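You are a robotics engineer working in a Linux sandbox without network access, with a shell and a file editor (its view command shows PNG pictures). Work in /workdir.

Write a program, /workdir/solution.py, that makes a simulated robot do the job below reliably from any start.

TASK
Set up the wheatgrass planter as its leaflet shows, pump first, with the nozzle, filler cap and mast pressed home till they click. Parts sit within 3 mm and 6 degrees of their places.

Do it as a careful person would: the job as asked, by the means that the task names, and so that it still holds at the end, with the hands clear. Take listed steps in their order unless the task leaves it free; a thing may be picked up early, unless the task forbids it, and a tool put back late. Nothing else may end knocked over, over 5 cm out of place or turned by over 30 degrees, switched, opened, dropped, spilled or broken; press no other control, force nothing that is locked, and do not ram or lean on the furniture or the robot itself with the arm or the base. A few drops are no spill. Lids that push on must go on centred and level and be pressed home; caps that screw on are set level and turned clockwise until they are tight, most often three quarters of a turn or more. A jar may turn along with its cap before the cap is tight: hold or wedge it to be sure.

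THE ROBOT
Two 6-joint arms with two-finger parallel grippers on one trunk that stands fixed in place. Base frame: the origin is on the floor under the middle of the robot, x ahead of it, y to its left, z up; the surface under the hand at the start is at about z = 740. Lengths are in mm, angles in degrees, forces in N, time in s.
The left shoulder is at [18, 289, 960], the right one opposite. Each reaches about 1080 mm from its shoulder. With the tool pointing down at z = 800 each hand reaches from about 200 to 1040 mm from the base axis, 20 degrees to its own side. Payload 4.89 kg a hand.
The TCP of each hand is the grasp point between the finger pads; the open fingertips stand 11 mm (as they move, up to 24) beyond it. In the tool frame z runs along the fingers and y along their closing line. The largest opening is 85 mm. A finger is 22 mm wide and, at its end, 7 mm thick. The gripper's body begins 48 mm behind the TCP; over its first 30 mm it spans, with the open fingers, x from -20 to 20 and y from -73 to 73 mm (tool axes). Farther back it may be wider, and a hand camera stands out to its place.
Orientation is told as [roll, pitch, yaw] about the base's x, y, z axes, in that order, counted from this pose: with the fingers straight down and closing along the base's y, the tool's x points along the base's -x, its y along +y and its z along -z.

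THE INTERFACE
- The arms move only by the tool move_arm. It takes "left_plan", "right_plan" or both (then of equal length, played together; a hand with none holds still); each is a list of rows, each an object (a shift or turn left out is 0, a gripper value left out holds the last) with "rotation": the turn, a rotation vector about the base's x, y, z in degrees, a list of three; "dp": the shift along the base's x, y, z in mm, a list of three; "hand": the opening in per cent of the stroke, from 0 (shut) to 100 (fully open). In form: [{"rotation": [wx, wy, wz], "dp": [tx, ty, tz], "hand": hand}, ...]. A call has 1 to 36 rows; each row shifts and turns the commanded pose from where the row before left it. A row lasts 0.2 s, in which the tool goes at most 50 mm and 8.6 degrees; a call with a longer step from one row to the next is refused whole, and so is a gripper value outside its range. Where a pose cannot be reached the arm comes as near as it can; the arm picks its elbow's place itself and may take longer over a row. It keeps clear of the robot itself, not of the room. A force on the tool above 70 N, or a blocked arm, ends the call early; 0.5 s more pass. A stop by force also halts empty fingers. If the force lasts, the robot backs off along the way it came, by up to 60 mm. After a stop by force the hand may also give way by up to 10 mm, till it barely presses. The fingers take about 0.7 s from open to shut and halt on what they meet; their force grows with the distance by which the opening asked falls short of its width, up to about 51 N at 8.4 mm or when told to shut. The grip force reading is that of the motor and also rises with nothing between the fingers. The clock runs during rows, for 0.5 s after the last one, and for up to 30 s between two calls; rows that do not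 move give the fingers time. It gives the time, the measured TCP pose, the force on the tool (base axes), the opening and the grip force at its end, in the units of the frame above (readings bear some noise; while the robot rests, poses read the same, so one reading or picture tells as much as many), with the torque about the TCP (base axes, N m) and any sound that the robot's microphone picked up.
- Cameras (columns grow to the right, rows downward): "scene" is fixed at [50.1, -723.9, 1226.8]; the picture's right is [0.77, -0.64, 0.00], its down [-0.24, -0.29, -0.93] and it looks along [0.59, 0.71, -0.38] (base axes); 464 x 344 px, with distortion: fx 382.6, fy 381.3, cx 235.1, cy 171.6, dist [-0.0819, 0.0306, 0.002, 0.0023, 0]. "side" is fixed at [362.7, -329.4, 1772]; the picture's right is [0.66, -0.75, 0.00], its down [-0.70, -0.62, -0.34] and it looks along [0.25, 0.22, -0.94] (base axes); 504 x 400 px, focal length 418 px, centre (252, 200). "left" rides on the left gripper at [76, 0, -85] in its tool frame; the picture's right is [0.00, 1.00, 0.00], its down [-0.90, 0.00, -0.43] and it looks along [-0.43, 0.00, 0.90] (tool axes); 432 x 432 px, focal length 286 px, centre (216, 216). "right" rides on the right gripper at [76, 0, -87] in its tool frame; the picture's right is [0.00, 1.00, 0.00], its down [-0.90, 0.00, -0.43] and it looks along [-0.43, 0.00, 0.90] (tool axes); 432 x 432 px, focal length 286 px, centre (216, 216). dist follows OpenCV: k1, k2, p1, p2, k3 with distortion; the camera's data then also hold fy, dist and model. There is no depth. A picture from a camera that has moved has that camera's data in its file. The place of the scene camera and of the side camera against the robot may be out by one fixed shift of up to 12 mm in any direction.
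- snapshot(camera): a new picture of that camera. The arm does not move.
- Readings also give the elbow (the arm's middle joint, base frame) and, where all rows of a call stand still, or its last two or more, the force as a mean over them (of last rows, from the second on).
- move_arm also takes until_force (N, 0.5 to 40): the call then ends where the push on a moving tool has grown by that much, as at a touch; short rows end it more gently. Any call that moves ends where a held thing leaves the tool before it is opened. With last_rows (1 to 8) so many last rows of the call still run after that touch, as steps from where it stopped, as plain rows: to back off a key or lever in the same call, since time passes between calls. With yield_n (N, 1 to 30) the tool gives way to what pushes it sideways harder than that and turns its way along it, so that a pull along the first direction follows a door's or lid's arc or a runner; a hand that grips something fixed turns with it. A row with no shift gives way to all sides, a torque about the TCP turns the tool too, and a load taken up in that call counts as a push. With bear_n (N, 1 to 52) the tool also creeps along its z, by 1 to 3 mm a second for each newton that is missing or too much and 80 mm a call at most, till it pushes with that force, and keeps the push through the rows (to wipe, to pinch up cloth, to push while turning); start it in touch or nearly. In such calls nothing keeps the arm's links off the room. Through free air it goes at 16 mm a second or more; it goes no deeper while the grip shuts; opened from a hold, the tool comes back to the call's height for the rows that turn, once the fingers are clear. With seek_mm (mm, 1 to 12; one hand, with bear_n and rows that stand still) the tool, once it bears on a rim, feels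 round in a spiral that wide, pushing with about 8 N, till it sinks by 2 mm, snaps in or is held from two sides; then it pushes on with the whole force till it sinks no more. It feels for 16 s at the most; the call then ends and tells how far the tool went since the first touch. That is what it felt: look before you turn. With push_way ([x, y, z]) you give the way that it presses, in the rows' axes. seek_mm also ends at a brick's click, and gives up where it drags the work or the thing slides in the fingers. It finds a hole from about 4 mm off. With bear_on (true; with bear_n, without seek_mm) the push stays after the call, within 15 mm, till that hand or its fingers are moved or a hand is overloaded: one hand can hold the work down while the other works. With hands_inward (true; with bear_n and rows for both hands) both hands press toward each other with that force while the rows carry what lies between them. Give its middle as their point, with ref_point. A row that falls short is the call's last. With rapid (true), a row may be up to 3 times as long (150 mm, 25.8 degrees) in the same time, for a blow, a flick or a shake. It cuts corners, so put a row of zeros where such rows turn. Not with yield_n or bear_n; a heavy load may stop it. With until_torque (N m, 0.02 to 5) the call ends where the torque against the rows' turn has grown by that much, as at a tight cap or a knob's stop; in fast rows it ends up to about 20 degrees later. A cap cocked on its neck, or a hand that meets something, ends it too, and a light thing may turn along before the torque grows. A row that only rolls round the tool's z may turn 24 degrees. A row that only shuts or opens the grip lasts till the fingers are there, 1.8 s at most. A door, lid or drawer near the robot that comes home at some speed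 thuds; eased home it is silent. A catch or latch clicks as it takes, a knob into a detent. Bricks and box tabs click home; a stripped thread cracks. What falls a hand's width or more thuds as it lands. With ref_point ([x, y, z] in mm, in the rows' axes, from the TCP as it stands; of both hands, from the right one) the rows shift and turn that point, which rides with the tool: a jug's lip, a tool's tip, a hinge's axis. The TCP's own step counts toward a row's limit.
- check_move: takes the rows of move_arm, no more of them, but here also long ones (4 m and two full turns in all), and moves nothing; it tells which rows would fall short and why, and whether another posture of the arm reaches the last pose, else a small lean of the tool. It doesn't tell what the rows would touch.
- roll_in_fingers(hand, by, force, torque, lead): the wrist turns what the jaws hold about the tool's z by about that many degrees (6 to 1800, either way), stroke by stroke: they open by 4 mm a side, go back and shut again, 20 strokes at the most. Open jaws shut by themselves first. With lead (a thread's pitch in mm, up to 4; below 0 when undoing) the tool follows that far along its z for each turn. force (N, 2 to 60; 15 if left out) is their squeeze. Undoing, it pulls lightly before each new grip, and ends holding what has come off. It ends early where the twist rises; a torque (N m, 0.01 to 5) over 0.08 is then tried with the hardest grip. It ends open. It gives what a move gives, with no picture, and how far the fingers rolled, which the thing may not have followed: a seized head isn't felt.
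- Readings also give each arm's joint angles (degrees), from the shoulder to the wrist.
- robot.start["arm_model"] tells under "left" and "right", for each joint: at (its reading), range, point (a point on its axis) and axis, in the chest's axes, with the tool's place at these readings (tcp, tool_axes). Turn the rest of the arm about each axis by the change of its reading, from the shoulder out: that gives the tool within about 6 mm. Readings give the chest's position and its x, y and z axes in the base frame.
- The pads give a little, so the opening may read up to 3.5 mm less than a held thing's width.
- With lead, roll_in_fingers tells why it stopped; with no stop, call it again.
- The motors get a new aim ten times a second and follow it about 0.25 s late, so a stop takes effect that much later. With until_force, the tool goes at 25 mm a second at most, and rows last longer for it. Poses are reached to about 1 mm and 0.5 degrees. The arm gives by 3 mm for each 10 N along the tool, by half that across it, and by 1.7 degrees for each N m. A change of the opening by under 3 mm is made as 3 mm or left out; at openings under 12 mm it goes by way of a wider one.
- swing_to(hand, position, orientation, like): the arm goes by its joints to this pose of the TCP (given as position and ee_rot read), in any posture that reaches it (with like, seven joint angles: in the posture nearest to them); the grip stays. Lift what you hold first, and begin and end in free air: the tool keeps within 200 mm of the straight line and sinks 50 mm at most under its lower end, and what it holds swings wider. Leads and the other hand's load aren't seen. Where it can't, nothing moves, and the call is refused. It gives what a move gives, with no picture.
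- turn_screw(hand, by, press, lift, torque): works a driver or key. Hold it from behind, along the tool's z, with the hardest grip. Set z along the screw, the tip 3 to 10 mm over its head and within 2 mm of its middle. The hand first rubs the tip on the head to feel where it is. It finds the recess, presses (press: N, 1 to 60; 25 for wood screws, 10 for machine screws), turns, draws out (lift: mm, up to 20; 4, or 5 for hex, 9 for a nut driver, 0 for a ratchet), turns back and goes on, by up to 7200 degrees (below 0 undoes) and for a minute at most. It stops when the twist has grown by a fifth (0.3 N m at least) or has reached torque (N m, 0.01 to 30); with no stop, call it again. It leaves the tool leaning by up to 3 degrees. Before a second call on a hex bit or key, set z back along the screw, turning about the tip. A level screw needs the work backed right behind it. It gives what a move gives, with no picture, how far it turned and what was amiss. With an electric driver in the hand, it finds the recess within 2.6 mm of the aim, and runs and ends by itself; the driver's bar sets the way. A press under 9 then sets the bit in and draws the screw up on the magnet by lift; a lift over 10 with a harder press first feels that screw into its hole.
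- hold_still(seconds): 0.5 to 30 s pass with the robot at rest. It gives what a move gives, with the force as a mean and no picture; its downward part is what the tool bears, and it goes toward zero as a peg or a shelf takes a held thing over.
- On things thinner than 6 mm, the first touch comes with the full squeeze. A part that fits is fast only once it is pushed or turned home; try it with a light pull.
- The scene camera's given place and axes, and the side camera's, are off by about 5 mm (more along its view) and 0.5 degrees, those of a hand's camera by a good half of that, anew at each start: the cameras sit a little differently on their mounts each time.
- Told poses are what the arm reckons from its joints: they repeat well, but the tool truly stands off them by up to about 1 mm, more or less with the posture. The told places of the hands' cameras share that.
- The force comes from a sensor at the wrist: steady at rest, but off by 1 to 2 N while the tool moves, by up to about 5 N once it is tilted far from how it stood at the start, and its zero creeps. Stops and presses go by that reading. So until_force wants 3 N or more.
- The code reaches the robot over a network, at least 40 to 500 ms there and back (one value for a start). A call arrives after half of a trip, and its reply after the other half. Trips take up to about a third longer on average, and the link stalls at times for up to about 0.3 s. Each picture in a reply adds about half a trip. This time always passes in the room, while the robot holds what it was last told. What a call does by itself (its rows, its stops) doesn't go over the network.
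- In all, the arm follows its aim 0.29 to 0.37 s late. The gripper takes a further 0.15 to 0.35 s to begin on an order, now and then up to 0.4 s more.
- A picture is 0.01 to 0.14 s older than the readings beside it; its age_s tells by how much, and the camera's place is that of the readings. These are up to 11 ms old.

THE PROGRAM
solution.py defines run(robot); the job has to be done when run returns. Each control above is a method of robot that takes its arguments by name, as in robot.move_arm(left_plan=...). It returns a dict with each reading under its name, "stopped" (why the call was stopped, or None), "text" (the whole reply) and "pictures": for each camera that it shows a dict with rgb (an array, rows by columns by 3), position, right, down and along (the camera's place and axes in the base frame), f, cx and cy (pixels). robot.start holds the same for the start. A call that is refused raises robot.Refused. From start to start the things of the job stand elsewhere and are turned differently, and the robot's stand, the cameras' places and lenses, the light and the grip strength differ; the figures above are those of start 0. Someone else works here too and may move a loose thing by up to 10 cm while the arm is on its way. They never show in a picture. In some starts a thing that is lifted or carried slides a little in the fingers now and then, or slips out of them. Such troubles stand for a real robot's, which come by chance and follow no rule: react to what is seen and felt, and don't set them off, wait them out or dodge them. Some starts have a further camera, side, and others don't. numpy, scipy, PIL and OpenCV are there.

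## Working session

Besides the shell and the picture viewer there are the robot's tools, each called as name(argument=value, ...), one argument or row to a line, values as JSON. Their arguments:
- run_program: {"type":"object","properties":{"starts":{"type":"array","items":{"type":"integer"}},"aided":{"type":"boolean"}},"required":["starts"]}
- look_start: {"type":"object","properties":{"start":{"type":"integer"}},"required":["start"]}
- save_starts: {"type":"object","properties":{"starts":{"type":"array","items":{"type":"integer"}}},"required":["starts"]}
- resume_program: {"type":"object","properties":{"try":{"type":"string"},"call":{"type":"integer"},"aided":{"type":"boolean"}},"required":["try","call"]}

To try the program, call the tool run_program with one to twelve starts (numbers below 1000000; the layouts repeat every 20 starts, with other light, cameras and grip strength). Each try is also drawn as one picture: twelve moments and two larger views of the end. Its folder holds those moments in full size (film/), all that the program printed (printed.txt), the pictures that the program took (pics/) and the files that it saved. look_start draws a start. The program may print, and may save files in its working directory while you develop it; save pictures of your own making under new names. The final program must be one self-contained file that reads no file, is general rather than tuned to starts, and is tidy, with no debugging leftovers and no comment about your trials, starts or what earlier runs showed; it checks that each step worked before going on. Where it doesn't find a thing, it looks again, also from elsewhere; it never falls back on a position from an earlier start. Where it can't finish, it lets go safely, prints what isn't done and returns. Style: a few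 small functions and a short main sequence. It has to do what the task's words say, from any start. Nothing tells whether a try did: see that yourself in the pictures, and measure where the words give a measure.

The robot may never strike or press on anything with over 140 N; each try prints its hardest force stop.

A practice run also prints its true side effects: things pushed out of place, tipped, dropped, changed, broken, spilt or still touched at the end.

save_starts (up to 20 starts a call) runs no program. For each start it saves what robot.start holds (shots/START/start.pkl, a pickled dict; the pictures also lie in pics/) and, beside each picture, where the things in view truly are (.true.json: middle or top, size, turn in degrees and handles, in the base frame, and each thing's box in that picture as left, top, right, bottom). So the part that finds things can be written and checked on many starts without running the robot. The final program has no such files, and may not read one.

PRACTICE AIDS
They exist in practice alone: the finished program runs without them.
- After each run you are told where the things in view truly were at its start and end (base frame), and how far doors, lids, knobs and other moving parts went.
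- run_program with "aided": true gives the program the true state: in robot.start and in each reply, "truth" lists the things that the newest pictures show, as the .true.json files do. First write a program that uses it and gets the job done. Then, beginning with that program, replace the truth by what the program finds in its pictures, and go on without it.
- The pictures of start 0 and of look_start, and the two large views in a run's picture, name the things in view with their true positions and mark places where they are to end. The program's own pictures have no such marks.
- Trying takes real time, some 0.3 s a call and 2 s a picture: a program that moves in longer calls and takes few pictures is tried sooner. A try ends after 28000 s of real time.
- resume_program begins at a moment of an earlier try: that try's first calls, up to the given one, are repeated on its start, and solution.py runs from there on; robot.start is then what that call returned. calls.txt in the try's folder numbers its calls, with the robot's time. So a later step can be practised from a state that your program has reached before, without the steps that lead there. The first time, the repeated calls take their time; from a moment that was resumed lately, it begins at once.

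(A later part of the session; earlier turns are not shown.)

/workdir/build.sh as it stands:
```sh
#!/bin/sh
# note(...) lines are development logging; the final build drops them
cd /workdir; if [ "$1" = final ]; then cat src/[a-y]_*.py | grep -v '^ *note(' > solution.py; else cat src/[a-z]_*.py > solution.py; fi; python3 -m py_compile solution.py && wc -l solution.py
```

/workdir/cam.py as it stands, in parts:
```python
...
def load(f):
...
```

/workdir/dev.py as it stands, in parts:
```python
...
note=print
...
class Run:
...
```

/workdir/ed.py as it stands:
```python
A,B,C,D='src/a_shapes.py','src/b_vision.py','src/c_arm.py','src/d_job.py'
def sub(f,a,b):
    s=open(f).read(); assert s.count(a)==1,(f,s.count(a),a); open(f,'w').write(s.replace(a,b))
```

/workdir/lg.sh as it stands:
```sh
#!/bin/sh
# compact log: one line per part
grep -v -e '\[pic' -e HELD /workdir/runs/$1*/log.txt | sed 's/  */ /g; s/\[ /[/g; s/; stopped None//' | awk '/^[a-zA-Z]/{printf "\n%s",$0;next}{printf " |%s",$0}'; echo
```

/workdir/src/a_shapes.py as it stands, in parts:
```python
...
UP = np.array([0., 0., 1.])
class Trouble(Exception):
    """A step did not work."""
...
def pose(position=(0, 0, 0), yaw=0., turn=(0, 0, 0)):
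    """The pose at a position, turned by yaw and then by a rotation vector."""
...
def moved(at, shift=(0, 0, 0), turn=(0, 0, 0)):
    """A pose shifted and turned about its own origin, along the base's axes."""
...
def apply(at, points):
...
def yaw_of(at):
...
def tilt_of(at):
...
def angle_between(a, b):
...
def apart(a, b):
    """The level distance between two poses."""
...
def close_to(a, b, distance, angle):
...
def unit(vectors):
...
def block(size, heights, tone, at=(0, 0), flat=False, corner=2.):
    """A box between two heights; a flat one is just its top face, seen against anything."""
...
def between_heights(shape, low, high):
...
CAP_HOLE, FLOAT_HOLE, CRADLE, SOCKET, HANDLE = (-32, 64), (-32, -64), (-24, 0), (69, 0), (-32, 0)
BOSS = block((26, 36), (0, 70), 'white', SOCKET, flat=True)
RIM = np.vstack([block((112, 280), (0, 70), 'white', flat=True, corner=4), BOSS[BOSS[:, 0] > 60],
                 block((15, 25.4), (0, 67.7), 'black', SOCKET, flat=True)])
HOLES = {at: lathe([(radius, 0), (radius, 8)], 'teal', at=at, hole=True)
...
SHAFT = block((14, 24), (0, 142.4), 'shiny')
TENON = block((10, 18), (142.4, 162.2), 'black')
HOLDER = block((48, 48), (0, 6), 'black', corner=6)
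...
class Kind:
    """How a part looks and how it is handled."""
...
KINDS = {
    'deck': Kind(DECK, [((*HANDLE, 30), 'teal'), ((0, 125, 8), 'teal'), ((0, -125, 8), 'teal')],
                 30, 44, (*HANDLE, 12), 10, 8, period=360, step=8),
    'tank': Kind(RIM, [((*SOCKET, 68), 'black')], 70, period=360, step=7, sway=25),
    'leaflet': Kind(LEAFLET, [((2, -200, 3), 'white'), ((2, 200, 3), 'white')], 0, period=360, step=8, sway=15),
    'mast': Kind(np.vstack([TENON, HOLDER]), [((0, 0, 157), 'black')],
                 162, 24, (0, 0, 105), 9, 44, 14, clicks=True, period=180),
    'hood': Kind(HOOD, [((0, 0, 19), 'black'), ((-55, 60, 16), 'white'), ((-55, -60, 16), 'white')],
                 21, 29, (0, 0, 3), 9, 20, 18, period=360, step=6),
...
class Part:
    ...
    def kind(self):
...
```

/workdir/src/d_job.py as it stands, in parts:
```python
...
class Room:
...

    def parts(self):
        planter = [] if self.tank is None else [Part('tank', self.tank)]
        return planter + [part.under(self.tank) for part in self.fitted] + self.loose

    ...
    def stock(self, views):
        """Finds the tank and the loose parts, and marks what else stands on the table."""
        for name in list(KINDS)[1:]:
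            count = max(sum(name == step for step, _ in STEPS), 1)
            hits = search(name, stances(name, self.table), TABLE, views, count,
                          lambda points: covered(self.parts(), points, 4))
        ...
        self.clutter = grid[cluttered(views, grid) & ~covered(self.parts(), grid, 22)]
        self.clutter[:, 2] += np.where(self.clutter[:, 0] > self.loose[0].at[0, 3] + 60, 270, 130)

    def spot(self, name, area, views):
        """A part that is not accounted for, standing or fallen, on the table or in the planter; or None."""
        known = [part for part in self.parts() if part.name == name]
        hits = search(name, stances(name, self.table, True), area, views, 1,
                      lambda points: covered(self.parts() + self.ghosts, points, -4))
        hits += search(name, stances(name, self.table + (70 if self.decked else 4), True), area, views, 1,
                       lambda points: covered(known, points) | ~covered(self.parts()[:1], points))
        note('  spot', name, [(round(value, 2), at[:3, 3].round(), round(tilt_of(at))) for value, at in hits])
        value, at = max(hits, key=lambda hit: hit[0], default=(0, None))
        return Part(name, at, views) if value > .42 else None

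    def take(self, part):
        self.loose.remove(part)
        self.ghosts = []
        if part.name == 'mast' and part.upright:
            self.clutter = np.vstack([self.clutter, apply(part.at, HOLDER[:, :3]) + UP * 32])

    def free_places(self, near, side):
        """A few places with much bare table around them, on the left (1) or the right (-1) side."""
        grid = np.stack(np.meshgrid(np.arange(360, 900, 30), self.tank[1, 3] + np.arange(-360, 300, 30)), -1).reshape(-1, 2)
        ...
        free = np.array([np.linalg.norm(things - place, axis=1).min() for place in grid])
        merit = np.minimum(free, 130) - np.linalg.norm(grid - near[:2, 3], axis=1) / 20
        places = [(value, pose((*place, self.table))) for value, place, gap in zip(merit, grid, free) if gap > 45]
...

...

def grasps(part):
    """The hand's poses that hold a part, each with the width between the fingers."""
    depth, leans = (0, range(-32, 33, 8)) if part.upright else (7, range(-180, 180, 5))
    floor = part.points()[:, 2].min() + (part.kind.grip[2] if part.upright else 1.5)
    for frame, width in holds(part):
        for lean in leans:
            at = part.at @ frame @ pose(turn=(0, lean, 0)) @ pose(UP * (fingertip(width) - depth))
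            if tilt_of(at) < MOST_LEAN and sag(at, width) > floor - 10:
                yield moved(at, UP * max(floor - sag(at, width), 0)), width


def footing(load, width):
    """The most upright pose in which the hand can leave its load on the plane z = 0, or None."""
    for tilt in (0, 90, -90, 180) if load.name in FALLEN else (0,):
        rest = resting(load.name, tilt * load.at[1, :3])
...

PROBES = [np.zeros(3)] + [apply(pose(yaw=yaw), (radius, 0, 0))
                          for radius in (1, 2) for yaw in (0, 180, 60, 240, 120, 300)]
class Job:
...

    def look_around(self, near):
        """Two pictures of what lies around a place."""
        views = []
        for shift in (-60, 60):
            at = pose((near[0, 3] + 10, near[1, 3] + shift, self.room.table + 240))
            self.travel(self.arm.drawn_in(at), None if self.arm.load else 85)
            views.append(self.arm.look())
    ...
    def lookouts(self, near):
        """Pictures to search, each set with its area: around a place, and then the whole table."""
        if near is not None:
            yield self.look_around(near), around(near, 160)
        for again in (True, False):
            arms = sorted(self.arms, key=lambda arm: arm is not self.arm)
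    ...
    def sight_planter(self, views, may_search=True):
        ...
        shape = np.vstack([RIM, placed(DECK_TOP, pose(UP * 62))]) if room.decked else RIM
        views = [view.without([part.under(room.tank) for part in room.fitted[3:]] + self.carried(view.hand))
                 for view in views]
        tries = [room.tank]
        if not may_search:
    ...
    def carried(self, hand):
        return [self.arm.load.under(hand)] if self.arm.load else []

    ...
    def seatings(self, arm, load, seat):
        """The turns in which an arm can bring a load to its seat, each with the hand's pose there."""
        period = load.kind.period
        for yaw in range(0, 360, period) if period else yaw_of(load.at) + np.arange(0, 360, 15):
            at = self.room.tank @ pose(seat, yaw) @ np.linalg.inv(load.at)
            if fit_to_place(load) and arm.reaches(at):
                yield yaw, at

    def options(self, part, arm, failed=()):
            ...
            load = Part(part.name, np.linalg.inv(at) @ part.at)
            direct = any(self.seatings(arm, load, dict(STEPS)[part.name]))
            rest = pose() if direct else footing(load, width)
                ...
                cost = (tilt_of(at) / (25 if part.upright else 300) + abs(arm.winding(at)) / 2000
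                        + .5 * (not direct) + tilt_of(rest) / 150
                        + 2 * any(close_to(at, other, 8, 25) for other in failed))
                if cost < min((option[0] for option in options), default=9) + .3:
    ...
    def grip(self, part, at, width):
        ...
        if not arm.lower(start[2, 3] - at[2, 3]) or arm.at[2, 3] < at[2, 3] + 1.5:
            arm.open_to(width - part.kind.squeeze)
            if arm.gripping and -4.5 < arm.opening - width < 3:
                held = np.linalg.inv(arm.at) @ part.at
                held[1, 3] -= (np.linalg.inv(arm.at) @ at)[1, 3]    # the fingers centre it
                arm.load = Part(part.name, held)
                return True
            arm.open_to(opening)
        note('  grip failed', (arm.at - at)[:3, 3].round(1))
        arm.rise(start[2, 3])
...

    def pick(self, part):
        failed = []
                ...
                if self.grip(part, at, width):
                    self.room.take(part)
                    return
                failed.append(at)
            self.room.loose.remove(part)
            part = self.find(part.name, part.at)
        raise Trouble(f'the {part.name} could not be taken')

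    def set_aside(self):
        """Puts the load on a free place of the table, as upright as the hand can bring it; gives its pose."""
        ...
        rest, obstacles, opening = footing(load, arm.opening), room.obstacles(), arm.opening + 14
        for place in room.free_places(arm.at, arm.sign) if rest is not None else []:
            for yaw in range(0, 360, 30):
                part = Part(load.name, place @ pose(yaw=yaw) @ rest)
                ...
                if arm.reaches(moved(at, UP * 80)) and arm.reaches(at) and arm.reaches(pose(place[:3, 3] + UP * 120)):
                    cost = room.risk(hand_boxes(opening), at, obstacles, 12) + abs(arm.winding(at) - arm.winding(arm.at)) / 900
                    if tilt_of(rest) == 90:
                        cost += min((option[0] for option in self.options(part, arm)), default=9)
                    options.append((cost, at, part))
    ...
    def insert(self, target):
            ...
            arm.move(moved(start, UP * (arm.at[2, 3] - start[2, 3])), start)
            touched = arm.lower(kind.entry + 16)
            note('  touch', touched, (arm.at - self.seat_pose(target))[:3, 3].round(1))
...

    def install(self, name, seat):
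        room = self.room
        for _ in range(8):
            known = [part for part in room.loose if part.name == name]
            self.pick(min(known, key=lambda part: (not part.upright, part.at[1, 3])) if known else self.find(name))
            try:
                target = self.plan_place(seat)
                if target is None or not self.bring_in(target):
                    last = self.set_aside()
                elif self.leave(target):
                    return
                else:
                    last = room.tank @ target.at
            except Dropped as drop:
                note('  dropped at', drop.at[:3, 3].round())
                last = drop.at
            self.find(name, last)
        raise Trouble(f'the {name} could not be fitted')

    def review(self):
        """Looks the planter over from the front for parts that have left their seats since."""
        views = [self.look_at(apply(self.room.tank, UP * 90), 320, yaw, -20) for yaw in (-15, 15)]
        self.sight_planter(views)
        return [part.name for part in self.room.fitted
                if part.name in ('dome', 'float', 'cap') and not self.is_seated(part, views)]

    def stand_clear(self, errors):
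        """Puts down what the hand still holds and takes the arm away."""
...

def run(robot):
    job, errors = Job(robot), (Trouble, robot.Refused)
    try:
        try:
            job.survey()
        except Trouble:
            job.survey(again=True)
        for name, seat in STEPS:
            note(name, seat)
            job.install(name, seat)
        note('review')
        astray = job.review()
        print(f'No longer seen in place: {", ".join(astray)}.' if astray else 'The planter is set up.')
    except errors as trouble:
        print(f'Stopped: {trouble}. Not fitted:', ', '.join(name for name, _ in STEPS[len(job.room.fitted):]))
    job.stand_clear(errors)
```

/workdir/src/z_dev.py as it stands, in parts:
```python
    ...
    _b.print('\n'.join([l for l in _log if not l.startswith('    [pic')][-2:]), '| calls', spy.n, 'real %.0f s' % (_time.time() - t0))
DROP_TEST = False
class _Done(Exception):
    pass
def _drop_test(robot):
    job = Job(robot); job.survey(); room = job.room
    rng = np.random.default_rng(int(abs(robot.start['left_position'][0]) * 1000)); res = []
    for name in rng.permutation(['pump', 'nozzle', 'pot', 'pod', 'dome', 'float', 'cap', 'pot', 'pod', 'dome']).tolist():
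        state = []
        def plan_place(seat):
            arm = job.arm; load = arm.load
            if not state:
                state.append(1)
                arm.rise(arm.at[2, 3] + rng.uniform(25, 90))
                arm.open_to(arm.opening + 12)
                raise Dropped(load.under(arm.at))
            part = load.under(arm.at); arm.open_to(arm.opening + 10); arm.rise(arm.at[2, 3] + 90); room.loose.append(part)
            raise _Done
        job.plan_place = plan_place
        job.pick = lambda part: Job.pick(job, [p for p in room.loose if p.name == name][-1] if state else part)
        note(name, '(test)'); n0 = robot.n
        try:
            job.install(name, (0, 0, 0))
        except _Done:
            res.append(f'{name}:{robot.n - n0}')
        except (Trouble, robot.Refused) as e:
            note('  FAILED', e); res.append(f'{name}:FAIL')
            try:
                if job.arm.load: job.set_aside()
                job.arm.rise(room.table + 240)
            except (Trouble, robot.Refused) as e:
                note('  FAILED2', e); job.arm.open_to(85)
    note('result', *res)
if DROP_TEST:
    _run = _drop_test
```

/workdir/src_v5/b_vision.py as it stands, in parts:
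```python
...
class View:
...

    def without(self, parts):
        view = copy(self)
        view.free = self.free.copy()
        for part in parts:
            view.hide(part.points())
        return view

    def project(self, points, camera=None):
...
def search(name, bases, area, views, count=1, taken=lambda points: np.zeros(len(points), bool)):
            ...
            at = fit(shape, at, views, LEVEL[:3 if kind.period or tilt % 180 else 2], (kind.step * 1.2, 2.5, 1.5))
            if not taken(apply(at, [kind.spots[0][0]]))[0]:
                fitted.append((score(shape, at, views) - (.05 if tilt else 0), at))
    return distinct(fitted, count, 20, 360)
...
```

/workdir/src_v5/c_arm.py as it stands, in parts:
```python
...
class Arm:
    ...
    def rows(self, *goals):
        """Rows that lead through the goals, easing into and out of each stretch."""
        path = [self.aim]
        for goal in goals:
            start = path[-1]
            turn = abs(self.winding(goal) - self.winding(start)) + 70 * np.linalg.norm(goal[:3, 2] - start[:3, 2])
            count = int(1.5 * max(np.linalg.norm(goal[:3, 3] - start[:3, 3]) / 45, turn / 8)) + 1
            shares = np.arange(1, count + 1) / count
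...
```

```bash
cd /workdir && cp -r src src_v6
python3 - <<'E'
from ed import *
# ---- shapes
sub(A,"""RIM = np.vstack([block((112, 280), (0, 70), 'white', flat=True, corner=4), BOSS[BOSS[:, 0] > 60],
                 block((15, 25.4), (0, 67.7), 'black', SOCKET, flat=True)])""",
"""BRIM = block((112, 280), (0, 70), 'white', flat=True, corner=4)
RIM = np.vstack([BRIM, BOSS[BOSS[:, 0] > 60], block((15, 25.4), (0, 67.7), 'black', SOCKET, flat=True)])""")
sub(A,"""    'mast': Kind(np.vstack([TENON, HOLDER]), [((0, 0, 157), 'black')],
                 162, 24, (0, 0, 105), 9, 44, 14, clicks=True, period=180),
""","""    'holder': Kind(np.vstack([TENON, HOLDER]), [((0, 0, 157), 'black')], 162, period=180),
    'mast': Kind(np.vstack([TENON, between_heights(SHAFT, 40, 143)]), [((0, 0, 157), 'black')],
                 162, 24, (0, 0, 105), 9, 44, 14, clicks=True, period=180),
""")
# ---- vision
sub(B,"""    def without(self, parts):
        view = copy(self)
        view.free = self.free.copy()
        for part in parts:
            view.hide(part.points())
        return view
""","""    def without(self, bodies):
        \"\"\"The view with some convex bodies, each given by points, masked.\"\"\"
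        view = copy(self)
        view.free = self.free.copy()
        for points in bodies:
            view.hide(points)
        return view
""")
# ---- room
sub(D,"""        for name in list(KINDS)[1:]:
            count = max(sum(name == step for step, _ in STEPS), 1)
""","""        for name in [name for name in KINDS if name not in ('deck', 'mast')]:
            count = max(sum(name == step for step, _ in STEPS), 1)
""")
sub(D,"""        self.clutter[:, 2] += np.where(self.clutter[:, 0] > self.loose[0].at[0, 3] + 60, 270, 130)
""","""        self.clutter[:, 2] += np.where(self.clutter[:, 0] > self.loose[0].at[0, 3] + 60, 270, 130)
        for part in self.loose:
            if part.name == 'holder':   # it shows better than the shiny mast that stands in it
                part.name, self.clutter = 'mast', np.vstack([self.clutter, apply(part.at, HOLDER[:, :3]) + UP * 32])

    def beside_planter(self, views):
        \"\"\"The views without those parts of the table that the planter hides.\"\"\"
        bodies = [apply(self.tank, points) for points in [BRIM[:, :3], BOSS[:, :3], *map(Part.points, self.fitted)]]
        return [view.without(bodies) for view in views]
""")
sub(D,"""        known = [part for part in self.parts() if part.name == name]
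        hits = search(name, stances(name, self.table, True), area, views, 1,
""","""        known = [part for part in self.parts() + self.ghosts if part.name == name]
        hits = search(name, stances(name, self.table, True), area, self.beside_planter(views), 1,
""")
sub(D,"""    def take(self, part):
        self.loose.remove(part)
        self.ghosts = []
        if part.name == 'mast' and part.upright:
            self.clutter = np.vstack([self.clutter, apply(part.at, HOLDER[:, :3]) + UP * 32])

""","")
sub(D,"""                    self.room.take(part)
                    return
""","""                    self.room.loose.remove(part)
                    self.room.ghosts = []
                    return
""")
sub(D,"""        views = [view.without([part.under(room.tank) for part in room.fitted[3:]] + self.carried(view.hand))
                 for view in views]
""","""        views = [view.without([part.under(room.tank).points() for part in room.fitted[3:]] + self.carried(view.hand))
                 for view in views]
""")
sub(D,"""        return [self.arm.load.under(hand)] if self.arm.load else []""","""        return [self.arm.load.under(hand).points()] if self.arm.load else []""")
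sub(D,"""    def look_around(self, near):
        \"\"\"Two pictures of what lies around a place.\"\"\"
        views = []
        for shift in (-60, 60):
            at = pose((near[0, 3] + 10, near[1, 3] + shift, self.room.table + 240))
""","""    def look_around(self, near, shifts=((10, -60), (10, 60))):
        \"\"\"Pictures of what lies around a place.\"\"\"
        views = []
        for shift in shifts:
            at = pose((*(near[:2, 3] + shift), self.room.table + 240))
""")
sub(D,"""each set with its area: around a place, and then the whole table.\"\"\"
        if near is not None:
            yield self.look_around(near), around(near, 160)
""","""each set with its area: around a place, around the planter, the whole table.\"\"\"
        if near is not None:
            yield self.look_around(near), around(near, 160)
        ring = (-10, -150), (170, -150), (170, 150), (-10, 150)
        yield self.look_around(self.room.tank, ring), around(self.room.tank, 240)
""")
E
grep -n "def refind" -A12 src/d_job.py; grep -n "ghosts" src/d_job.py
```

```text
287:    def refind(self, part, view):
288-        """Updates a part's pose from a close picture; tells whether it is there."""
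289-        bases = stances(part.name, part.points()[:, 2].min(), fallen=bool(part.views))
290-        centre = pose(apply(part.at, part.kind.spots[0][0])) if not part.upright else part.at
291-        hits = search(part.name, bases, around(centre, 14), part.views + [view])
292-        there = bool(hits) and hits[0][0] > .45 and score(Part(part.name, hits[0][1]).shape, hits[0][1], [view]) > .25
293-        note(f'  {part.name} close', [(round(v, 2), (at - part.at)[:2, 3].round(1), round(tilt_of(at))) for v, at in hits])
294-        if there:
295-            part.at = hits[0][1]
296-        return there
297-
298-    def sight_planter(self, views, may_search=True):
299-        """Updates the planter's pose; if it is not where it stood, it is looked for."""
34:        self.ghosts = []        # what was taken for a part, but was not there when seen from near
81:        known = [part for part in self.parts() + self.ghosts if part.name == name]
83:                      lambda points: covered(self.parts() + self.ghosts, points, -4))
284:                room.ghosts.append(Part(name, near))
406:                    self.room.ghosts = []
```

```bash
cd /workdir && export OMP_NUM_THREADS=1 OPENBLAS_NUM_THREADS=1 && python3 - <<'E'
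from ed import *
sub(D,"""        \"\"\"A part that is not accounted for, standing or fallen, on the table or in the planter; or None.\"\"\"
        known = [part for part in self.parts() + self.ghosts if part.name == name]
        hits = search(name, stances(name, self.table, True), area, self.beside_planter(views), 1,
                      lambda points: covered(self.parts() + self.ghosts, points, -4))
        hits += search(name, stances(name, self.table + (70 if self.decked else 4), True), area, views, 1,
                       lambda points: covered(known, points) | ~covered(self.parts()[:1], points))
        note('  spot', name, [(round(value, 2), at[:3, 3].round(), round(tilt_of(at))) for value, at in hits])
        value, at = max(hits, key=lambda hit: hit[0], default=(0, None))
        return Part(name, at, views) if value > .42 else None
""","""        \"\"\"A part that is not accounted for, standing or fallen, on the table or in the planter; or None.\"\"\"
        def ruled_out(points):
            return sum(covered([ghost], points).astype(int) for ghost in self.ghosts) > 1

        known = [part for part in self.parts() if part.name == name]
        hits = search(name, stances(name, self.table, True), area, self.beside_planter(views), 1,
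                      lambda points: ruled_out(points) | covered(self.loose, points, -4) | self.within(points))
        hits += search(name, stances(name, self.table + (70 if self.decked else 4), True), area, views, 1,
                       lambda points: ruled_out(points) | covered(known, points) | ~self.within(points))
        note('  spot', name, [(round(value, 2), at[:3, 3].round(), round(tilt_of(at))) for value, at in hits])
        value, at = max(hits, key=lambda hit: hit[0], default=(0, None))
        return Part(name, at, views) if value > .42 else None
""")
sub(D,"""    def beside_planter(self, views):""","""    def within(self, points):
        \"\"\"Which points lie in or over the tank.\"\"\"
        return (np.abs(apply(np.linalg.inv(self.tank), points)[..., :2]) < BRIM[:, :2].max(0)).all(-1)

    def beside_planter(self, views):""")
sub(D,"""        bases = stances(part.name, part.points()[:, 2].min(), fallen=bool(part.views))
        centre = pose(apply(part.at, part.kind.spots[0][0])) if not part.upright else part.at
        hits = search(part.name, bases, around(centre, 14), part.views + [view])
        there = bool(hits) and hits[0][0] > .45 and score(Part(part.name, hits[0][1]).shape, hits[0][1], [view]) > .25
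        note(f'  {part.name} close', [(round(v, 2), (at - part.at)[:2, 3].round(1), round(tilt_of(at))) for v, at in hits])
        if there:
            part.at = hits[0][1]
        return there
""","""        room, views = self.room, part.views + [view]
        if part.views and not room.within(part.points().mean(0)):
            views = room.beside_planter(views)
        bases = stances(part.name, part.points()[:, 2].min(), fallen=bool(part.views))
        area = around(part.at, 14) if part.upright else around(pose(part.points().mean(0)), part.kind.height)
        others = [other for other in room.parts() if other.name == part.name and other is not part]
        for value, at in search(part.name, bases, area, views, 1, lambda points: covered(others, points)):
            seen = Part(part.name, at)
            hidden = views[-1].sees(view.project(seen.points())).mean() < .3
            note(f'  {part.name} close', round(value, 2), (at - part.at)[:2, 3].round(1), round(tilt_of(at)), 'hidden' * hidden)
            if value > .45 and (hidden or score(seen.shape, at, views[-1:]) > .25):
                part.at = at
                return True
        room.ghosts.append(part)
        return False
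""")
E
cat > t1.py <<'E'
from dev import *
def roomof(R,v):
    room=Room(); room.table=R.p['table']; room.clutter=R.p['clutter']; P=[Part(n,at) for n,at in v.parts]; room.tank=P[0].at
    for p in P[1:]:
        if p.name not in('leaflet',) and (room.within(p.at[:3,3]) or p.name in('mast','hood') and p.at[2,3]>room.table+20) and tilt_of(p.at)<1 and any(p.name==n and np.linalg.norm(apply(room.tank,s)-p.at[:3,3])<.5 for n,s in STEPS): room.fitted.append(p.under(np.linalg.inv(room.tank)))
        else: room.loose.append(p)
    return room
if __name__=='__main__':
    R=Run('022_start77'); V=[R.view(n) for n in (318,320)]; room=roomof(R,V[0]); job=Job.__new__(Job); job.room=room
    t=time.time(); p=room.spot('mast',around(pose((721,246,0)),160),V); print(time.time()-t)
    t=time.time(); print(job.refind(p,R.view(324)),p.at.round(2),time.time()-t)
    print(search('mast',stances('mast',room.table,True),around(pose(p.points().mean(0)),162),V+[R.view(324)],3))
    print('empty holder'); room.spot('mast',around(pose((721,246,0)),160),[R.view(n) for n in (565,567)])
    R=Run('022_start41'); V=[R.view(n) for n in (233,235)]; room=roomof(R,V[0])
    t=time.time(); p=room.spot('dome',around(pose((612,238,0)),160),V); print(time.time()-t)
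    p=room.spot('dome',around(room.tank,240),[R.view(n) for n in (274,276,278,267)]); print(time.time()-t)
    for r in ('019_start20','019_start31','019_start35','019_start36'):
        R=Run(r); log=open(R.d+'/log.txt').read().split('\n'); i=[k for k,l in enumerate(log) if l.startswith('mast (test')][0]
        j=[k for k,l in enumerate(log) if k>i and 'dropped' in l][0]; ns=[int(x.split()[1]) for x in log[j:j+4] if '[pic' in x][:2]
        V=[R.view(n) for n in ns]; room=roomof(R,V[0]); print([l for l in log[j:j+5] if 'spot' in l]); room.spot('mast',around(V[0].hand,220),V)
E
python3 t1.py
```

```text
  spot mast [(np.float64(0.66), array([582., 323., 747.]), 90)]
14.481648683547974Traceback (most recent call last):
  File "/workdir/t1.py", line 11, in <module>
    t=time.time(); print(job.refind(p,R.view(324)),p.at.round(2),time.time()-t)
                         ~~~~~~~~~~^^^^^^^^^^^^^^^
  File "solution", line 1039, in refind
TypeError: can't multiply sequence by non-int of type 'numpy.bool'
```

```bash
cd /workdir && export OMP_NUM_THREADS=1 OPENBLAS_NUM_THREADS=1 && sed -i "s/'hidden' \* hidden)/'hidden' if hidden else '')/" src/d_job.py && python3 t1.py 2>&1 | sed 's/np.float64//g; s/array//g'
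```

```text
  spot mast [((0.66), ([582., 323., 747.]), 90)]
14.173109769821167
  mast close 0.8 [123.1 -70.9] 90 
True [[-0.0000e+00 -5.0000e-01 -8.6000e-01  7.0490e+02]
 [ 0.0000e+00 -8.6000e-01  5.0000e-01  2.5194e+02]
 [-1.0000e+00  0.0000e+00  0.0000e+00  7.4682e+02]
 [ 0.0000e+00  0.0000e+00  0.0000e+00  1.0000e+00]] 22.744325876235962
[((0.792291243060816), ([[-1.91823675e-16, -5.03668465e-01, -8.63897030e-01,
         7.08199135e+02],
       [ 1.11836865e-16, -8.63897030e-01,  5.03668465e-01,
         2.49824448e+02],
       [-1.00000000e+00,  0.00000000e+00,  2.22044605e-16,
         7.46816669e+02],
       [ 0.00000000e+00,  0.00000000e+00,  0.00000000e+00,
         1.00000000e+00]])), ((0.7300890403760599), ([[ 1.91966943e-16,  5.02560141e-01,  8.64542252e-01,
         5.81901083e+02],
       [-1.11590768e-16,  8.64542252e-01, -5.02560141e-01,
         3.23387128e+02],
       [-1.00000000e+00,  0.00000000e+00,  2.22044605e-16,
         7.46816669e+02],
       [ 0.00000000e+00,  0.00000000e+00,  0.00000000e+00,
         1.00000000e+00]])), ((0.5516242317539081), ([[ 1.92035834e-16,  5.02026028e-01,  8.64852512e-01,
         6.02672819e+02],
       [-1.11472171e-16,  8.64852512e-01, -5.02026028e-01,
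         3.11397046e+02],
       [-1.00000000e+00,  0.00000000e+00,  2.22044605e-16,
         7.46816669e+02],
       [ 0.00000000e+00,  0.00000000e+00,  0.00000000e+00,
         1.00000000e+00]]))]
empty holder
  spot mast [((0.45), ([836., 118., 752.]), 90)]
  spot dome [((0.76), ([694.,  89., 760.]), 90), ((0.18), ([669., 108., 809.]), 0)]
1.2615039348602295
  spot dome [((0.89), ([722.,  90., 760.]), 90), ((0.17), ([673.,  48., 809.]), 0)]
5.119218587875366
['  spot mast [((0.7), ([712., 187., 740.]), 0), ((0.58), ([678., -25., 756.]), 90)]']
  spot mast [((0.69), ([712., 186., 740.]), 0), ((0.51), ([674.,  14., 744.]), 0)]
['  spot mast [((0.7), ([646., 392., 740.]), 0), ((0.65), ([567.,  65., 756.]), 90)]']
  spot mast [((0.75), ([646., 391., 740.]), 0), ((0.65), ([573.,  71., 756.]), 90)]
['  spot mast [((0.73), ([798., 339., 740.]), 0), ((0.3), ([701.,  27., 751.]), 90)]']
  spot mast [((0.72), ([798., 339., 740.]), 0), ((0.51), ([638., 305., 756.]), 90)]
['  spot mast [((0.7), ([693., 246., 739.]), 0), ((0.46), ([489., 189., 755.]), 90)]']
  spot mast [((0.6), ([693., 246., 739.]), 0), ((0.33), ([632.,  18., 755.]), 90)]
```

```bash
cd /workdir && python3 - <<'E'
from ed import *
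sub(D,'''def grasps(part):
    """The hand's poses that hold a part, each with the width between the fingers."""
    depth, leans = (0, range(-32, 33, 8)) if part.upright else (7, range(-180, 180, 5))
    floor = part.points()[:, 2].min() + (part.kind.grip[2] if part.upright else 1.5)
    for frame, width in holds(part):
        for lean in leans:
            at = part.at @ frame @ pose(turn=(0, lean, 0)) @ pose(UP * (fingertip(width) - depth))
            if tilt_of(at) < MOST_LEAN and sag(at, width) > floor - 10:
                yield moved(at, UP * max(floor - sag(at, width), 0)), width


def footing(load, width):
    """The most upright pose in which the hand can leave its load on the plane z = 0, or None."""
    for tilt in''','''def rough_holds(part):
    """Upright frames at which the fingers get round a fallen part in any way, to take it out of a corner."""
    points = part.points()
    for yaw in range(0, 360, 15):
        frame = pose((points.min(0) + points.max(0)) / 2, yaw)
        x, y, _ = apply(np.linalg.inv(frame), points).T
        for shift in range(-16, 17, 8):
            between = y[np.abs(x - shift) < 9]
            if len(between) and .9 * np.ptp(y) < np.ptp(between) < 62:
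                yield frame @ pose((shift, (between.min() + between.max()) / 2, 0)), np.ptp(between)


def grasps(part):
    """The hand's poses that hold a part, each with the width between the fingers."""
    depth, leans = (0, range(-32, 33, 8)) if part.upright else (7, range(-180, 180, 5))
    floor = part.points()[:, 2].min() + (part.kind.grip[2] if part.upright else 1.5)
    ways = [(part.at @ frame, width, leans) for frame, width in holds(part)]
    if not part.upright:
        ways += [(frame, width, range(-30, 31, 15)) for frame, width in rough_holds(part)]
    for frame, width, leans in ways:
        for lean in leans:
            at = frame @ pose(turn=(0, lean, 0)) @ pose(UP * (fingertip(width) - depth))
            if tilt_of(at) < MOST_LEAN and sag(at, width) > floor - 10:
                yield moved(at, UP * max(floor - sag(at, width), 0)), width


def askew(load):
    """Whether the fingers do not close square to a part's axis, so that it may turn between them."""
    return abs(load.at[1, 2]) > .05


def footing(load, width):
    """The most upright pose in which the hand can leave its load on the plane z = 0, or None."""
    if askew(load):
        return moved(load.at, -UP * min(load.points()[:, 2].min(), sag(pose(), width) - 1))
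    for tilt in''')
sub(D,"""                        + .5 * (not direct) + tilt_of(rest) / 150
""","""                        + .5 * (not direct) + tilt_of(rest) / 150 + .5 * askew(load)
""")
sub(D,"""            arm.open_to(width - part.kind.squeeze)
            if arm.gripping and -4.5 < arm.opening - width < 3:
                held = np.linalg.inv(arm.at) @ part.at
                held[1, 3] -= (np.linalg.inv(arm.at) @ at)[1, 3]    # the fingers centre it
                arm.load = Part(part.name, held)
                return True
            arm.open_to(opening)
""","""            load = part.under(np.linalg.inv(arm.at))
            load.at[1, 3] -= (np.linalg.inv(arm.at) @ at)[1, 3]     # the fingers centre it
            for size in np.arange(width, 18 if askew(load) else width - 1, -3.5):
                arm.open_to(size - part.kind.squeeze)
                if arm.gripping:
                    break
            if arm.gripping and size - 4.5 < arm.opening < width + 3:
                arm.load = load
                return True
            arm.open_to(opening)
""")
sub(D,"""                    if tilt_of(rest) == 90:
""","""                    if tilt_of(rest) == 90 and not askew(load):
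""")
sub(D,"arm.lower(kind.entry + 16)","arm.lower(kind.entry + 20)")
s=open(D).read()
i=s.index("    def install(self, name, seat):"); j=s.index("    def stand_clear(self")
s=s[:i]+'''    def install(self, name, seat):
        """Makes one attempt at fitting a part; if it fails, the part is looked for again."""
        room = self.room
        known = [part for part in room.loose if part.name == name]
        self.pick(min(known, key=lambda part: (not part.upright, part.at[1, 3])) if known else self.find(name))
        try:
            target = self.plan_place(seat)
            if target is None or not self.bring_in(target):
                self.find(name, self.set_aside())
            elif not self.leave(target):
                self.find(name, room.tank @ target.at)
        except Dropped as drop:
            note('  dropped at', drop.at[:3, 3].round())
            if room.decked and apart(drop.at, room.tank) < 250:
                self.review()
            self.find(name, drop.at)

    def review(self):
        """Looks the planter over from the front, and strikes off the parts that have left their seats."""
        room = self.room
        views = [self.look_at(apply(room.tank, UP * 90), 320, yaw, -20) for yaw in (-15, 15)]
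        self.sight_planter(views)
        for part in [part for part in room.fitted if part.name in ('dome', 'float', 'cap')]:
            if not (self.is_seated(part, views) or self.is_seated(part, self.look_around(room.tank @ part.at))):
                room.fitted.remove(part)

'''+s[j:]
i=s.index("def run(robot):")
s=s[:i]+'''def run(robot):
    job, errors = Job(robot), (Trouble, robot.Refused)
    try:
        try:
            job.survey()
        except Trouble:
            job.survey(again=True)
        for _ in range(len(STEPS) + SPARE_ATTEMPTS):
            if job.room.to_do():
                note(*job.room.to_do()[0])
                job.install(*job.room.to_do()[0])
        note('review')
        job.review()
    except errors as trouble:
        print(f'Stopped: {trouble}.')
    job.stand_clear(errors)
    left = ', '.join(name for name, _ in job.room.to_do())
    print(f'Not in place: {left}.' if left else 'The planter is set up.')
'''
open(D,'w').write(s)
sub(D,"""PROBES = [np""","""SPARE_ATTEMPTS = 16
PROBES = [np""")
sub(D,"""    def parts(self):
""","""    def to_do(self):
        return [(name, seat) for name, seat in STEPS if not any(np.allclose(part.at[:3, 3], seat) for part in self.fitted)]

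    def parts(self):
""")
E
grep -n "def install" -B3 -A45 src/d_job.py | head -5
```

```text
593-        room.fitted.remove(target)
594-        return False
595-
596:    def install(self, name, seat):
597-        """Makes one attempt at fitting a part; if it fails, the part is looked for again."""
```

```bash
cd /workdir && python3 - <<'E'
from ed import *
sub(D,"""        self.pick(min(known, key=lambda part: (not part.upright, part.at[1, 3])) if known else self.find(name))
""","""        known.sort(key=lambda part: (not room.within(part.at[:3, 3]), not part.upright, part.at[1, 3]))
        self.pick(known[0] if known else self.find(name))
""")
sub(D,"""                room.fitted.remove(part)

""","""                room.fitted.remove(part)
                self.find(part.name, room.tank @ part.at)

""")
s=open('src/z_dev.py').read()
i=s.index("DROP_TEST = False")
s=s[:i]+'''DROP_TEST = False
_SKIP = ('deck', 'hood')
def _drop_test(robot):
    """full job in which each part is let go once on its way to the planter"""
    job = Job(robot); job.survey(); room = job.room
    rng = np.random.default_rng(int(abs(robot.start['left_position'][0]) * 1000 + robot.start['pictures']['left']['rgb'].sum()) % 100000); res = []
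    done, t0 = set(), _time.time()
    def aim_at(target):
        arm, key = job.arm, (target.name, *target.at[:3, 3].round())
        if key not in done and target.name not in _SKIP and rng.random() < .7:
            done.add(key)
            goal = job.seat_pose(target); way = (goal - arm.aim)[:3, 3] * (1, 1, 0); share = rng.uniform(0, 1)
            at = moved(arm.aim, way * share); at[2, 3] = max(room.table + 190, arm.aim[2, 3] + 115, goal[2, 3] + target.kind.entry + 25)
            step = unit(way) * min(rng.uniform(0, 35), np.linalg.norm(way) * min(share, 1.05 - share) / 3)
            job.travel(arm.drawn_in(moved(at, -3 * step)))
            load, arm.load = arm.load, None
            arm.play([{'dp': step.tolist()}, {'dp': step.tolist(), 'hand': min((arm.opening + 10) / .85, 100)}] + [{'dp': step.tolist()}] * 3)
            note('  TESTDROP')
            raise Dropped(load.under(moved(arm.at, -step)))
        done.add(key)
        Job.aim_at(job, target)
    job.aim_at = aim_at
    count = {}
    while room.to_do() and _time.time() - t0 < 7000:
        name, seat = room.to_do()[0]; note(name, seat); count[name, seat] = count.get((name, seat), 0) + 1
        try:
            if count[name, seat] > 7: raise Trouble('too many attempts')
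            job.install(name, seat)
        except (Trouble, robot.Refused) as e:
            note('  FAILED', e); res.append(f'{name}:{robot.n}')
            room.loose = [p for p in room.loose if p.name != name or p.upright and not room.within(p.at[:3, 3]) and not p.views]
            STEPS[:] = [s for s in STEPS if s not in room.to_do() or s[1][:2] != seat[:2]]
            job.stand_clear((Trouble, robot.Refused))
            if name in ('deck', 'pump', 'nozzle') and not room.decked:
                room.fitted += [Part('nozzle', pose((*CRADLE, 34)))] * (2 - len(room.fitted))
    note('result drops', sum('TESTDROP' in l for l in _log), 'failed', *res)
if DROP_TEST:
    _run = _drop_test
'''
open('src/z_dev.py','w').write(s)
sub(D,"direct = any(self.seatings(arm, load, dict(STEPS)[part.name]))","direct = any(self.seatings(arm, load, self.room.to_do()[0][1]))")
E
grep -n "direct = " -B6 -A10 src/d_job.py
```

```text
385-
386-    def options(self, part, arm, failed=()):
387-        """The ways in which an arm can take a part, cheapest first: cost, pose, width and opening."""
388-        options, obstacles = [], self.room.obstacles(part)
389-        for at, width in grasps(part):
390-            load = Part(part.name, np.linalg.inv(at) @ part.at)
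391:            direct = any(self.seatings(arm, load, self.room.to_do()[0][1]))
392-            rest = pose() if direct else footing(load, width)
393-            if rest is not None and arm.reaches(at) and arm.reaches(moved(at, UP * 50)):
394-                cost = (tilt_of(at) / (25 if part.upright else 300) + abs(arm.winding(at)) / 2000
395-                        + .5 * (not direct) + tilt_of(rest) / 150 + .5 * askew(load)
396-                        + 2 * any(close_to(at, other, 8, 25) for other in failed))
397-                if cost < min((option[0] for option in options), default=9) + .3:
398-                    options += [(cost + extra + 3 * self.room.risk(hand_boxes(width + spare), at, obstacles, 5),
399-                                 at, width, width + spare) for spare, extra in ((16, 0), (9, .2))]
400-        return sorted(options, key=lambda option: option[0])
401-
```

```bash
cd /workdir && export OMP_NUM_THREADS=1 OPENBLAS_NUM_THREADS=1 && python3 - <<'E'
from ed import *
sub(D,"""        period = load.kind.period
        for yaw in range(0, 360, period) if period else yaw_of(load.at) + np.arange(0, 360, 15):
            at = self.room.tank @ pose(seat, yaw) @ np.linalg.inv(load.at)
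            if fit_to_place(load) and arm.reaches(at):
""","""        period = load.kind.period
        yaws = range(0, 360, period) if period else yaw_of(load.at) + np.arange(0, 360, 15)
        for yaw in yaws if fit_to_place(load) else ():
            at = self.room.tank @ pose(seat, yaw) @ np.linalg.inv(load.at)
            if arm.reaches(at):
""")
E
cat > mkresume.py <<'E'
"""mkresume.py RUN CALL [RUN CALL ...]: src/z_resume.py restores the job's state after the drop at that call (delete the file afterwards)"""
from t1 import *
states=[]
for r,c in zip(sys.argv[1::2],map(int,sys.argv[2::2])):
    R=Run(r); n=min(n for n in R.V if n>c); v=R.view(n); room=roomof(R,v); call=R.calls[c-1]
    log=open(R.d+'/log.txt').read().split('\n'); name=[l.split()[0] for l in log[:call['log']+1] if l[:1].isalpha() and '(' in l][-1]
    side=R.V[n]['side']
    states.append(dict(time=call['time'],table=room.table,tank=room.tank.tolist(),clutter=room.clutter.round().tolist(),loose=[(p.name,p.at.tolist()) for p in room.loose],
        fitted=[(p.name,pose(min((s for nm,s in STEPS if nm==p.name),key=lambda s:np.linalg.norm(p.at[:3,3]-s)),yaw_of(p.at)).tolist()) for p in room.fitted],
        mounts={k:m.tolist() for k,m in R.p['mounts'].items()},name=name,side=side))
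    print(r,name,side,[p.name for p in room.fitted],[p.name for p in room.loose])
open('src/z_resume.py','w').write('''
_STATES = %r
def _survey(self, again=False):
    s = min(_STATES, key=lambda s: abs(s['time'] - self.arm.robot.start['time'])); room = self.room
    room.table, room.tank, room.clutter = s['table'], np.array(s['tank']), np.array(s['clutter'])
    room.loose, room.fitted = ([Part(n, np.array(at)) for n, at in s[k]] for k in ('loose', 'fitted'))
    for arm in self.arms:
        arm.mount = np.array(s['mounts'][arm.side])
        if arm.side == s['side']: self.arm = arm
    if room.decked and apart(self.arm.at, room.tank) < 250: self.review()
    self.find(s['name'], self.arm.at)
Job.survey = _survey
''' % states)
E
python3 mkresume.py 022_start41 231 022_start77 316 && ./build.sh; tail -3 runs/022_start41/calls.txt; grep -n "^231\|^ *231" runs/022_start41/calls.txt;  grep -n "^316\|^ *316" runs/022_start77/calls.txt
```

```text
022_start41 dome left ['pump', 'nozzle', 'deck', 'pot', 'pot', 'pot', 'pot', 'pod', 'pod', 'pod', 'pod', 'dome', 'dome', 'dome'] ['leaflet', 'mast', 'hood', 'float', 'cap']
022_start77 mast left ['pump', 'nozzle', 'deck', 'pot', 'pot', 'pot', 'pot', 'pod', 'pod', 'pod', 'pod', 'dome', 'dome', 'dome', 'dome', 'float', 'cap'] ['leaflet', 'hood']
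1481 solution.py
277 637.0 s move_arm
278 637.3 s snapshot
279 670.9 s move_arm
231:231 531.5 s move_arm
316:316 772.3 s move_arm
```

resume_program(
  try="022_start41",
  call=231,
)

```text
start 41: the program ran to its end; ended at 750 s after 84 calls; force stops 0; side effects: wg dome2 on the floor; picture: runs/023_start41/film.png
truly, at the start (base frame, mm): black water pump middle [838.0, -164.0, 759.0], turned -122.0 degrees; teal planter deck middle [791.0, 48.0, 755.0], turned -96.0 degrees; black net pot middle [467.0, -3.0, 761.0], turned -3.0 degrees; brown seed pod middle [855.0, -240.0, 764.0], turned -101.0 degrees; clear dome middle [365.0, 220.0, 757.0], turned -108.0 degrees; black net pot middle [382.0, -26.0, 761.0], turned 130.0 degrees; brown seed pod middle [658.0, -186.0, 764.0], turned 69.0 degrees; clear dome middle [453.0, 86.0, 757.0], turned 86.0 degrees; black net pot middle [392.0, -263.0, 761.0], turned -45.0 degrees; brown seed pod middle [657.0, -273.0, 764.0], turned -47.0 degrees; clear dome middle [597.0, 283.0, 757.0], turned -65.0 degrees; black net pot middle [537.0, -248.0, 761.0], turned -44.0 degrees; brown seed pod middle [438.0, -169.0, 764.0], turned -90.0 degrees; clear dome middle [820.0, 237.0, 757.0], turned 111.0 degrees; red level float middle [581.0, -173.0, 767.0], turned 53.0 degrees; white lamp hood middle [870.0, 350.0, 750.0], turned -180.0 degrees
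truly, at the end (base frame, mm): black water pump middle [602.0, 49.0, 764.0], turned -90.0 degrees; teal planter deck middle [624.0, 49.0, 817.0], turned -90.0 degrees; black net pot middle [638.0, 146.0, 801.0], turned -3.0 degrees; brown seed pod middle [638.0, 18.0, 807.0], turned -100.0 degrees; clear dome middle [638.0, 19.0, 830.0], turned -134.0 degrees; black net pot middle [639.0, 81.0, 801.0], turned 129.0 degrees; brown seed pod middle [639.0, 81.0, 807.0], turned 65.0 degrees; clear dome middle [638.0, -46.0, 830.0], turned 86.0 degrees; black net pot middle [638.0, -46.0, 801.0], turned -45.0 degrees; brown seed pod middle [639.0, -47.0, 807.0], turned 11.0 degrees; black net pot middle [638.0, 18.0, 801.0], turned -34.0 degrees; brown seed pod middle [638.0, 146.0, 807.0], turned -89.0 degrees; clear dome middle [639.0, 82.0, 830.0], turned 36.0 degrees; red level float middle [581.0, -173.0, 767.0], turned 53.0 degrees; white lamp hood middle [870.0, 350.0, 750.0], turned -180.0 degrees; blue spray nozzle middle [602.0, 49.0, 784.0], turned -72.0 degrees
Stopped: the dome is not to be seen.
Not in place: dome, float, cap, mast, hood. | calls 84 real 208 s
```

resume_program(
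  try="022_start77",
  call=316,
)

```text
start 77: the program ran to its end; ended at 921 s after 39 calls; force stops 0; side effects: none; picture: runs/024_start77/film.png
truly, at the start (base frame, mm): black water pump middle [722.0, -171.0, 759.0], turned 73.0 degrees; teal planter deck middle [734.0, 66.0, 755.0], turned -92.0 degrees; black net pot middle [431.0, 215.0, 761.0], turned -2.0 degrees; brown seed pod middle [696.0, -226.0, 764.0], turned 101.0 degrees; clear dome middle [486.0, 293.0, 757.0], turned -89.0 degrees; black net pot middle [559.0, -298.0, 761.0], turned 173.0 degrees; brown seed pod middle [455.0, -188.0, 764.0], turned -8.0 degrees; clear dome middle [440.0, 61.0, 757.0], turned -104.0 degrees; black net pot middle [720.0, -320.0, 761.0], turned 157.0 degrees; brown seed pod middle [781.0, -158.0, 764.0], turned -71.0 degrees; clear dome middle [571.0, 297.0, 757.0], turned -113.0 degrees; black net pot middle [440.0, -97.0, 761.0], turned 14.0 degrees; brown seed pod middle [443.0, -30.0, 764.0], turned 82.0 degrees; clear dome middle [336.0, 339.0, 757.0], turned 162.0 degrees; red level float middle [381.0, -335.0, 767.0], turned -165.0 degrees; white lamp hood middle [763.0, 345.0, 750.0], turned -180.0 degrees
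truly, at the end (base frame, mm): black water pump middle [551.0, 50.0, 764.0], turned 90.0 degrees; teal planter deck middle [576.0, 51.0, 817.0], turned -90.0 degrees; black net pot middle [590.0, 82.0, 801.0], turned -2.0 degrees; brown seed pod middle [590.0, -45.0, 807.0], turned 101.0 degrees; clear dome middle [590.0, 18.0, 830.0], turned -119.0 degrees; black net pot middle [589.0, 147.0, 801.0], turned 40.0 degrees; brown seed pod middle [589.0, 18.0, 807.0], turned -9.0 degrees; clear dome middle [589.0, -45.0, 830.0], turned -103.0 degrees; black net pot middle [589.0, -46.0, 801.0], turned -103.0 degrees; brown seed pod middle [589.0, 82.0, 807.0], turned -71.0 degrees; clear dome middle [589.0, 81.0, 830.0], turned -82.0 degrees; black net pot middle [590.0, 18.0, 801.0], turned -36.0 degrees; brown seed pod middle [590.0, 146.0, 807.0], turned 82.0 degrees; clear dome middle [589.0, 147.0, 830.0], turned 27.0 degrees; red level float middle [545.0, -14.0, 799.0], turned -171.0 degrees; white lamp hood middle [763.0, 345.0, 750.0], turned -180.0 degrees
Stopped: the mast could not be taken.
Not in place: mast, hood. | calls 39 real 183 s
```

```bash
cd /workdir && ./lg.sh 023_start41 | sed 's/((/(/g; s/(\[/[/g; s/\])/]/g'; ./lg.sh 024_start77 | sed 's/((/(/g; s/(\[/[/g; s/\])/]/g'
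```

```text
 | planter 0.88 [0.2 -0.6] 0.0 | seated 0.82 [-1.4 0. ] | seated 0.87 [-1.2 1.3] | seated 0.83 [0.2 0.4] | spot dome [(0.2), [556., 10., 739.], 0), (0.18), [676., 86., 809.], 0)] | spot dome [(0.87), [721., 89., 760.], 90), (0.15), [668., 113., 809.], 0)]
dome (14, 96, 73) | plan 2.16 lean 15 | dome close 0.9 [0.2 -0.1] 90  | aside 0.02 [420. 77. 766.] 104 0 | [24 heard thud; stopped stopped in row 15 (left hand): the held thing left the tool; the commanded pose is now the measured one] | dropped at [456. 80. 911.] | [25 heard thud] | planter 0.89 [0. 0.1] 0.1 | seated 0.84 [-1.8 0. ] | seated 0.85 [-1.1 1.2] | seated 0.86 [0.3 0.4] | spot dome [(0.18), [608., 180., 760.], 90), (0.06), [612., -10., 830.], 90)] | spot dome [(0.33), [674., 45., 760.], 90), (0.09), [670., 27., 843.], 180)] | spot dome [(0.32), [602., -376., 760.], 90), (0.13), [679., 74., 809.], 0)] | spot dome [(0.37), [601., -401., 760.], 90), (0.12), [673., 50., 809.], 0)]
Stopped: the dome is not to be seen.
Not in place: dome, float, cap, mast, hood.
 | planter 0.97 [1. 1.] -0.1 | seated 0.87 [-0.7 0.6] | seated 0.78 [0.7 -0.3] | seated 0.82 [0.5 -1. ] | seated 0.82 [-0. 0.4] | seated 1.00 [2. -1.1] | seated 0.98 [1.8 -0.1] | spot mast [(0.51), [531., 42., 747.], 90), (0.29), [635., 35., 822.], 90)]
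mast (69, 0, 27.5) | plan 3.18 lean 40 | blocked [532. 122. 848.] | plan 3.18 lean 40 | blocked [532. 122. 848.] | plan 3.20 lean 45 | blocked [531. 160. 833.] | plan 3.20 lean 45 | blocked [531. 159. 833.] | plan 4.15 lean 0 | blocked [532. 147. 832.] | plan 4.15 lean 0 | blocked [531. 112. 846.] | plan 4.15 lean 0 | blocked [532. 123. 846.] | plan 4.15 lean 0 | blocked [531. 131. 846.]
Stopped: the mast could not be taken.
Not in place: mast, hood.
```

```bash
cd /workdir && export OMP_NUM_THREADS=1 OPENBLAS_NUM_THREADS=1 && python3 - <<'E'
from ed import *
sub(B,"""            if not taken(apply(at, [kind.spots[0][0]]))[0]:
""","""            if not taken(apply(at, [kind.spots[0][0], UP * kind.height / 2])).any():
""")
sub(D,"""            if value > .45 and (hidden or score(seen.shape, at, views[-1:]) > .25):
                part.at = at
                return True
        room.ghosts.append(part)
        return False
""","""            if value > .6 if hidden else value > .45 and score(seen.shape, at, views[-1:]) > .25:
                part.at = at
                return True
        return False
""")
s=open(D).read()
i=s.index("    def pick(self, part):"); j=s.index("    def set_aside(self")
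s=s[:i]+'''    def approach(self, part, at, opening):
        """Brings the open hand over a part; tells whether the part is seen there."""
        clearance = part.points()[:, 2].max() + 14 - sag(at, opening, slice(1))
        try:
            self.travel(self.arm.drawn_in(moved(at, UP * clearance)), opening)
        except Blocked:
            note('  blocked', self.arm.at[:3, 3].round())
            self.arm.rise(self.arm.at[2, 3] + 60)
            return False
        return self.refind(part, self.arm.look())

    def pick(self, part):
        room, failed = self.room, []
        for _ in range(8):
            planned, opening = self.plan_grasp(part, failed)
            if self.approach(part, planned, opening):
                at, width = min(grasps(part), key=lambda way: apart(way[0], planned) + angle_between(way[0], planned))
                if not close_to(at, planned, 6, 15):
                    continue
                if self.grip(part, at, width):
                    room.loose.remove(part)
                    room.ghosts = []
                    return
            else:
                room.ghosts.append(part)
            failed.append(planned)
            room.loose.remove(part)
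            part = self.find(part.name, part.at)
        raise Trouble(f'the {part.name} could not be taken')

'''+s[j:]
open(D,'w').write(s)
sub(D,'''    def free_places(self, near, side):
        """A few places with much bare table around them, on the left (1) or the right (-1) side."""''',
'''    def free_places(self, near, side, wanted):
        """A few places with a wanted radius of bare table, on the left (1) or the right (-1) side."""''')
sub(D,"merit = np.minimum(free, 130) - np","merit = np.minimum(free, wanted) - np")
sub(D,"""        for place in room.free_places(arm.at, arm.sign) if rest is not None else []:
""","""        wanted, reach = (65, 100) if askew(load) else (130, 1000)    # a poor hold does not last far
        for place in room.free_places(arm.at, arm.sign, wanted) if rest is not None else []:
""")
sub(D,"""                    cost = room.risk(hand_boxes(opening), at, obstacles, 12) + abs(arm.winding(at) - arm.winding(arm.at)) / 900
""","""                    cost = (room.risk(hand_boxes(opening), at, obstacles, 12) + apart(at, arm.at) / reach
                            + abs(arm.winding(at) - arm.winding(arm.at)) / 900)
""")
sub(C,"""        path = [self.aim]
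        for goal in goals:""","""        path, stride = [self.aim], 30 if self.load else 45
        for goal in goals:""")
sub(C,"start[:3, 3]) / 45, turn / 8))","start[:3, 3]) / stride, turn / 8))")
sub('mkresume.py',"""    if room.decked and apart(self.arm.at, room.tank) < 250: self.review()
    self.find(s['name'], self.arm.at)""","""    at = self.arm.at
    if room.decked and apart(at, room.tank) < 250: self.review()
    self.find(s['name'], at)""")
E
python3 mkresume.py 022_start41 231 022_start77 316 >/dev/null && ./build.sh
```

```text
1488 solution.py
```

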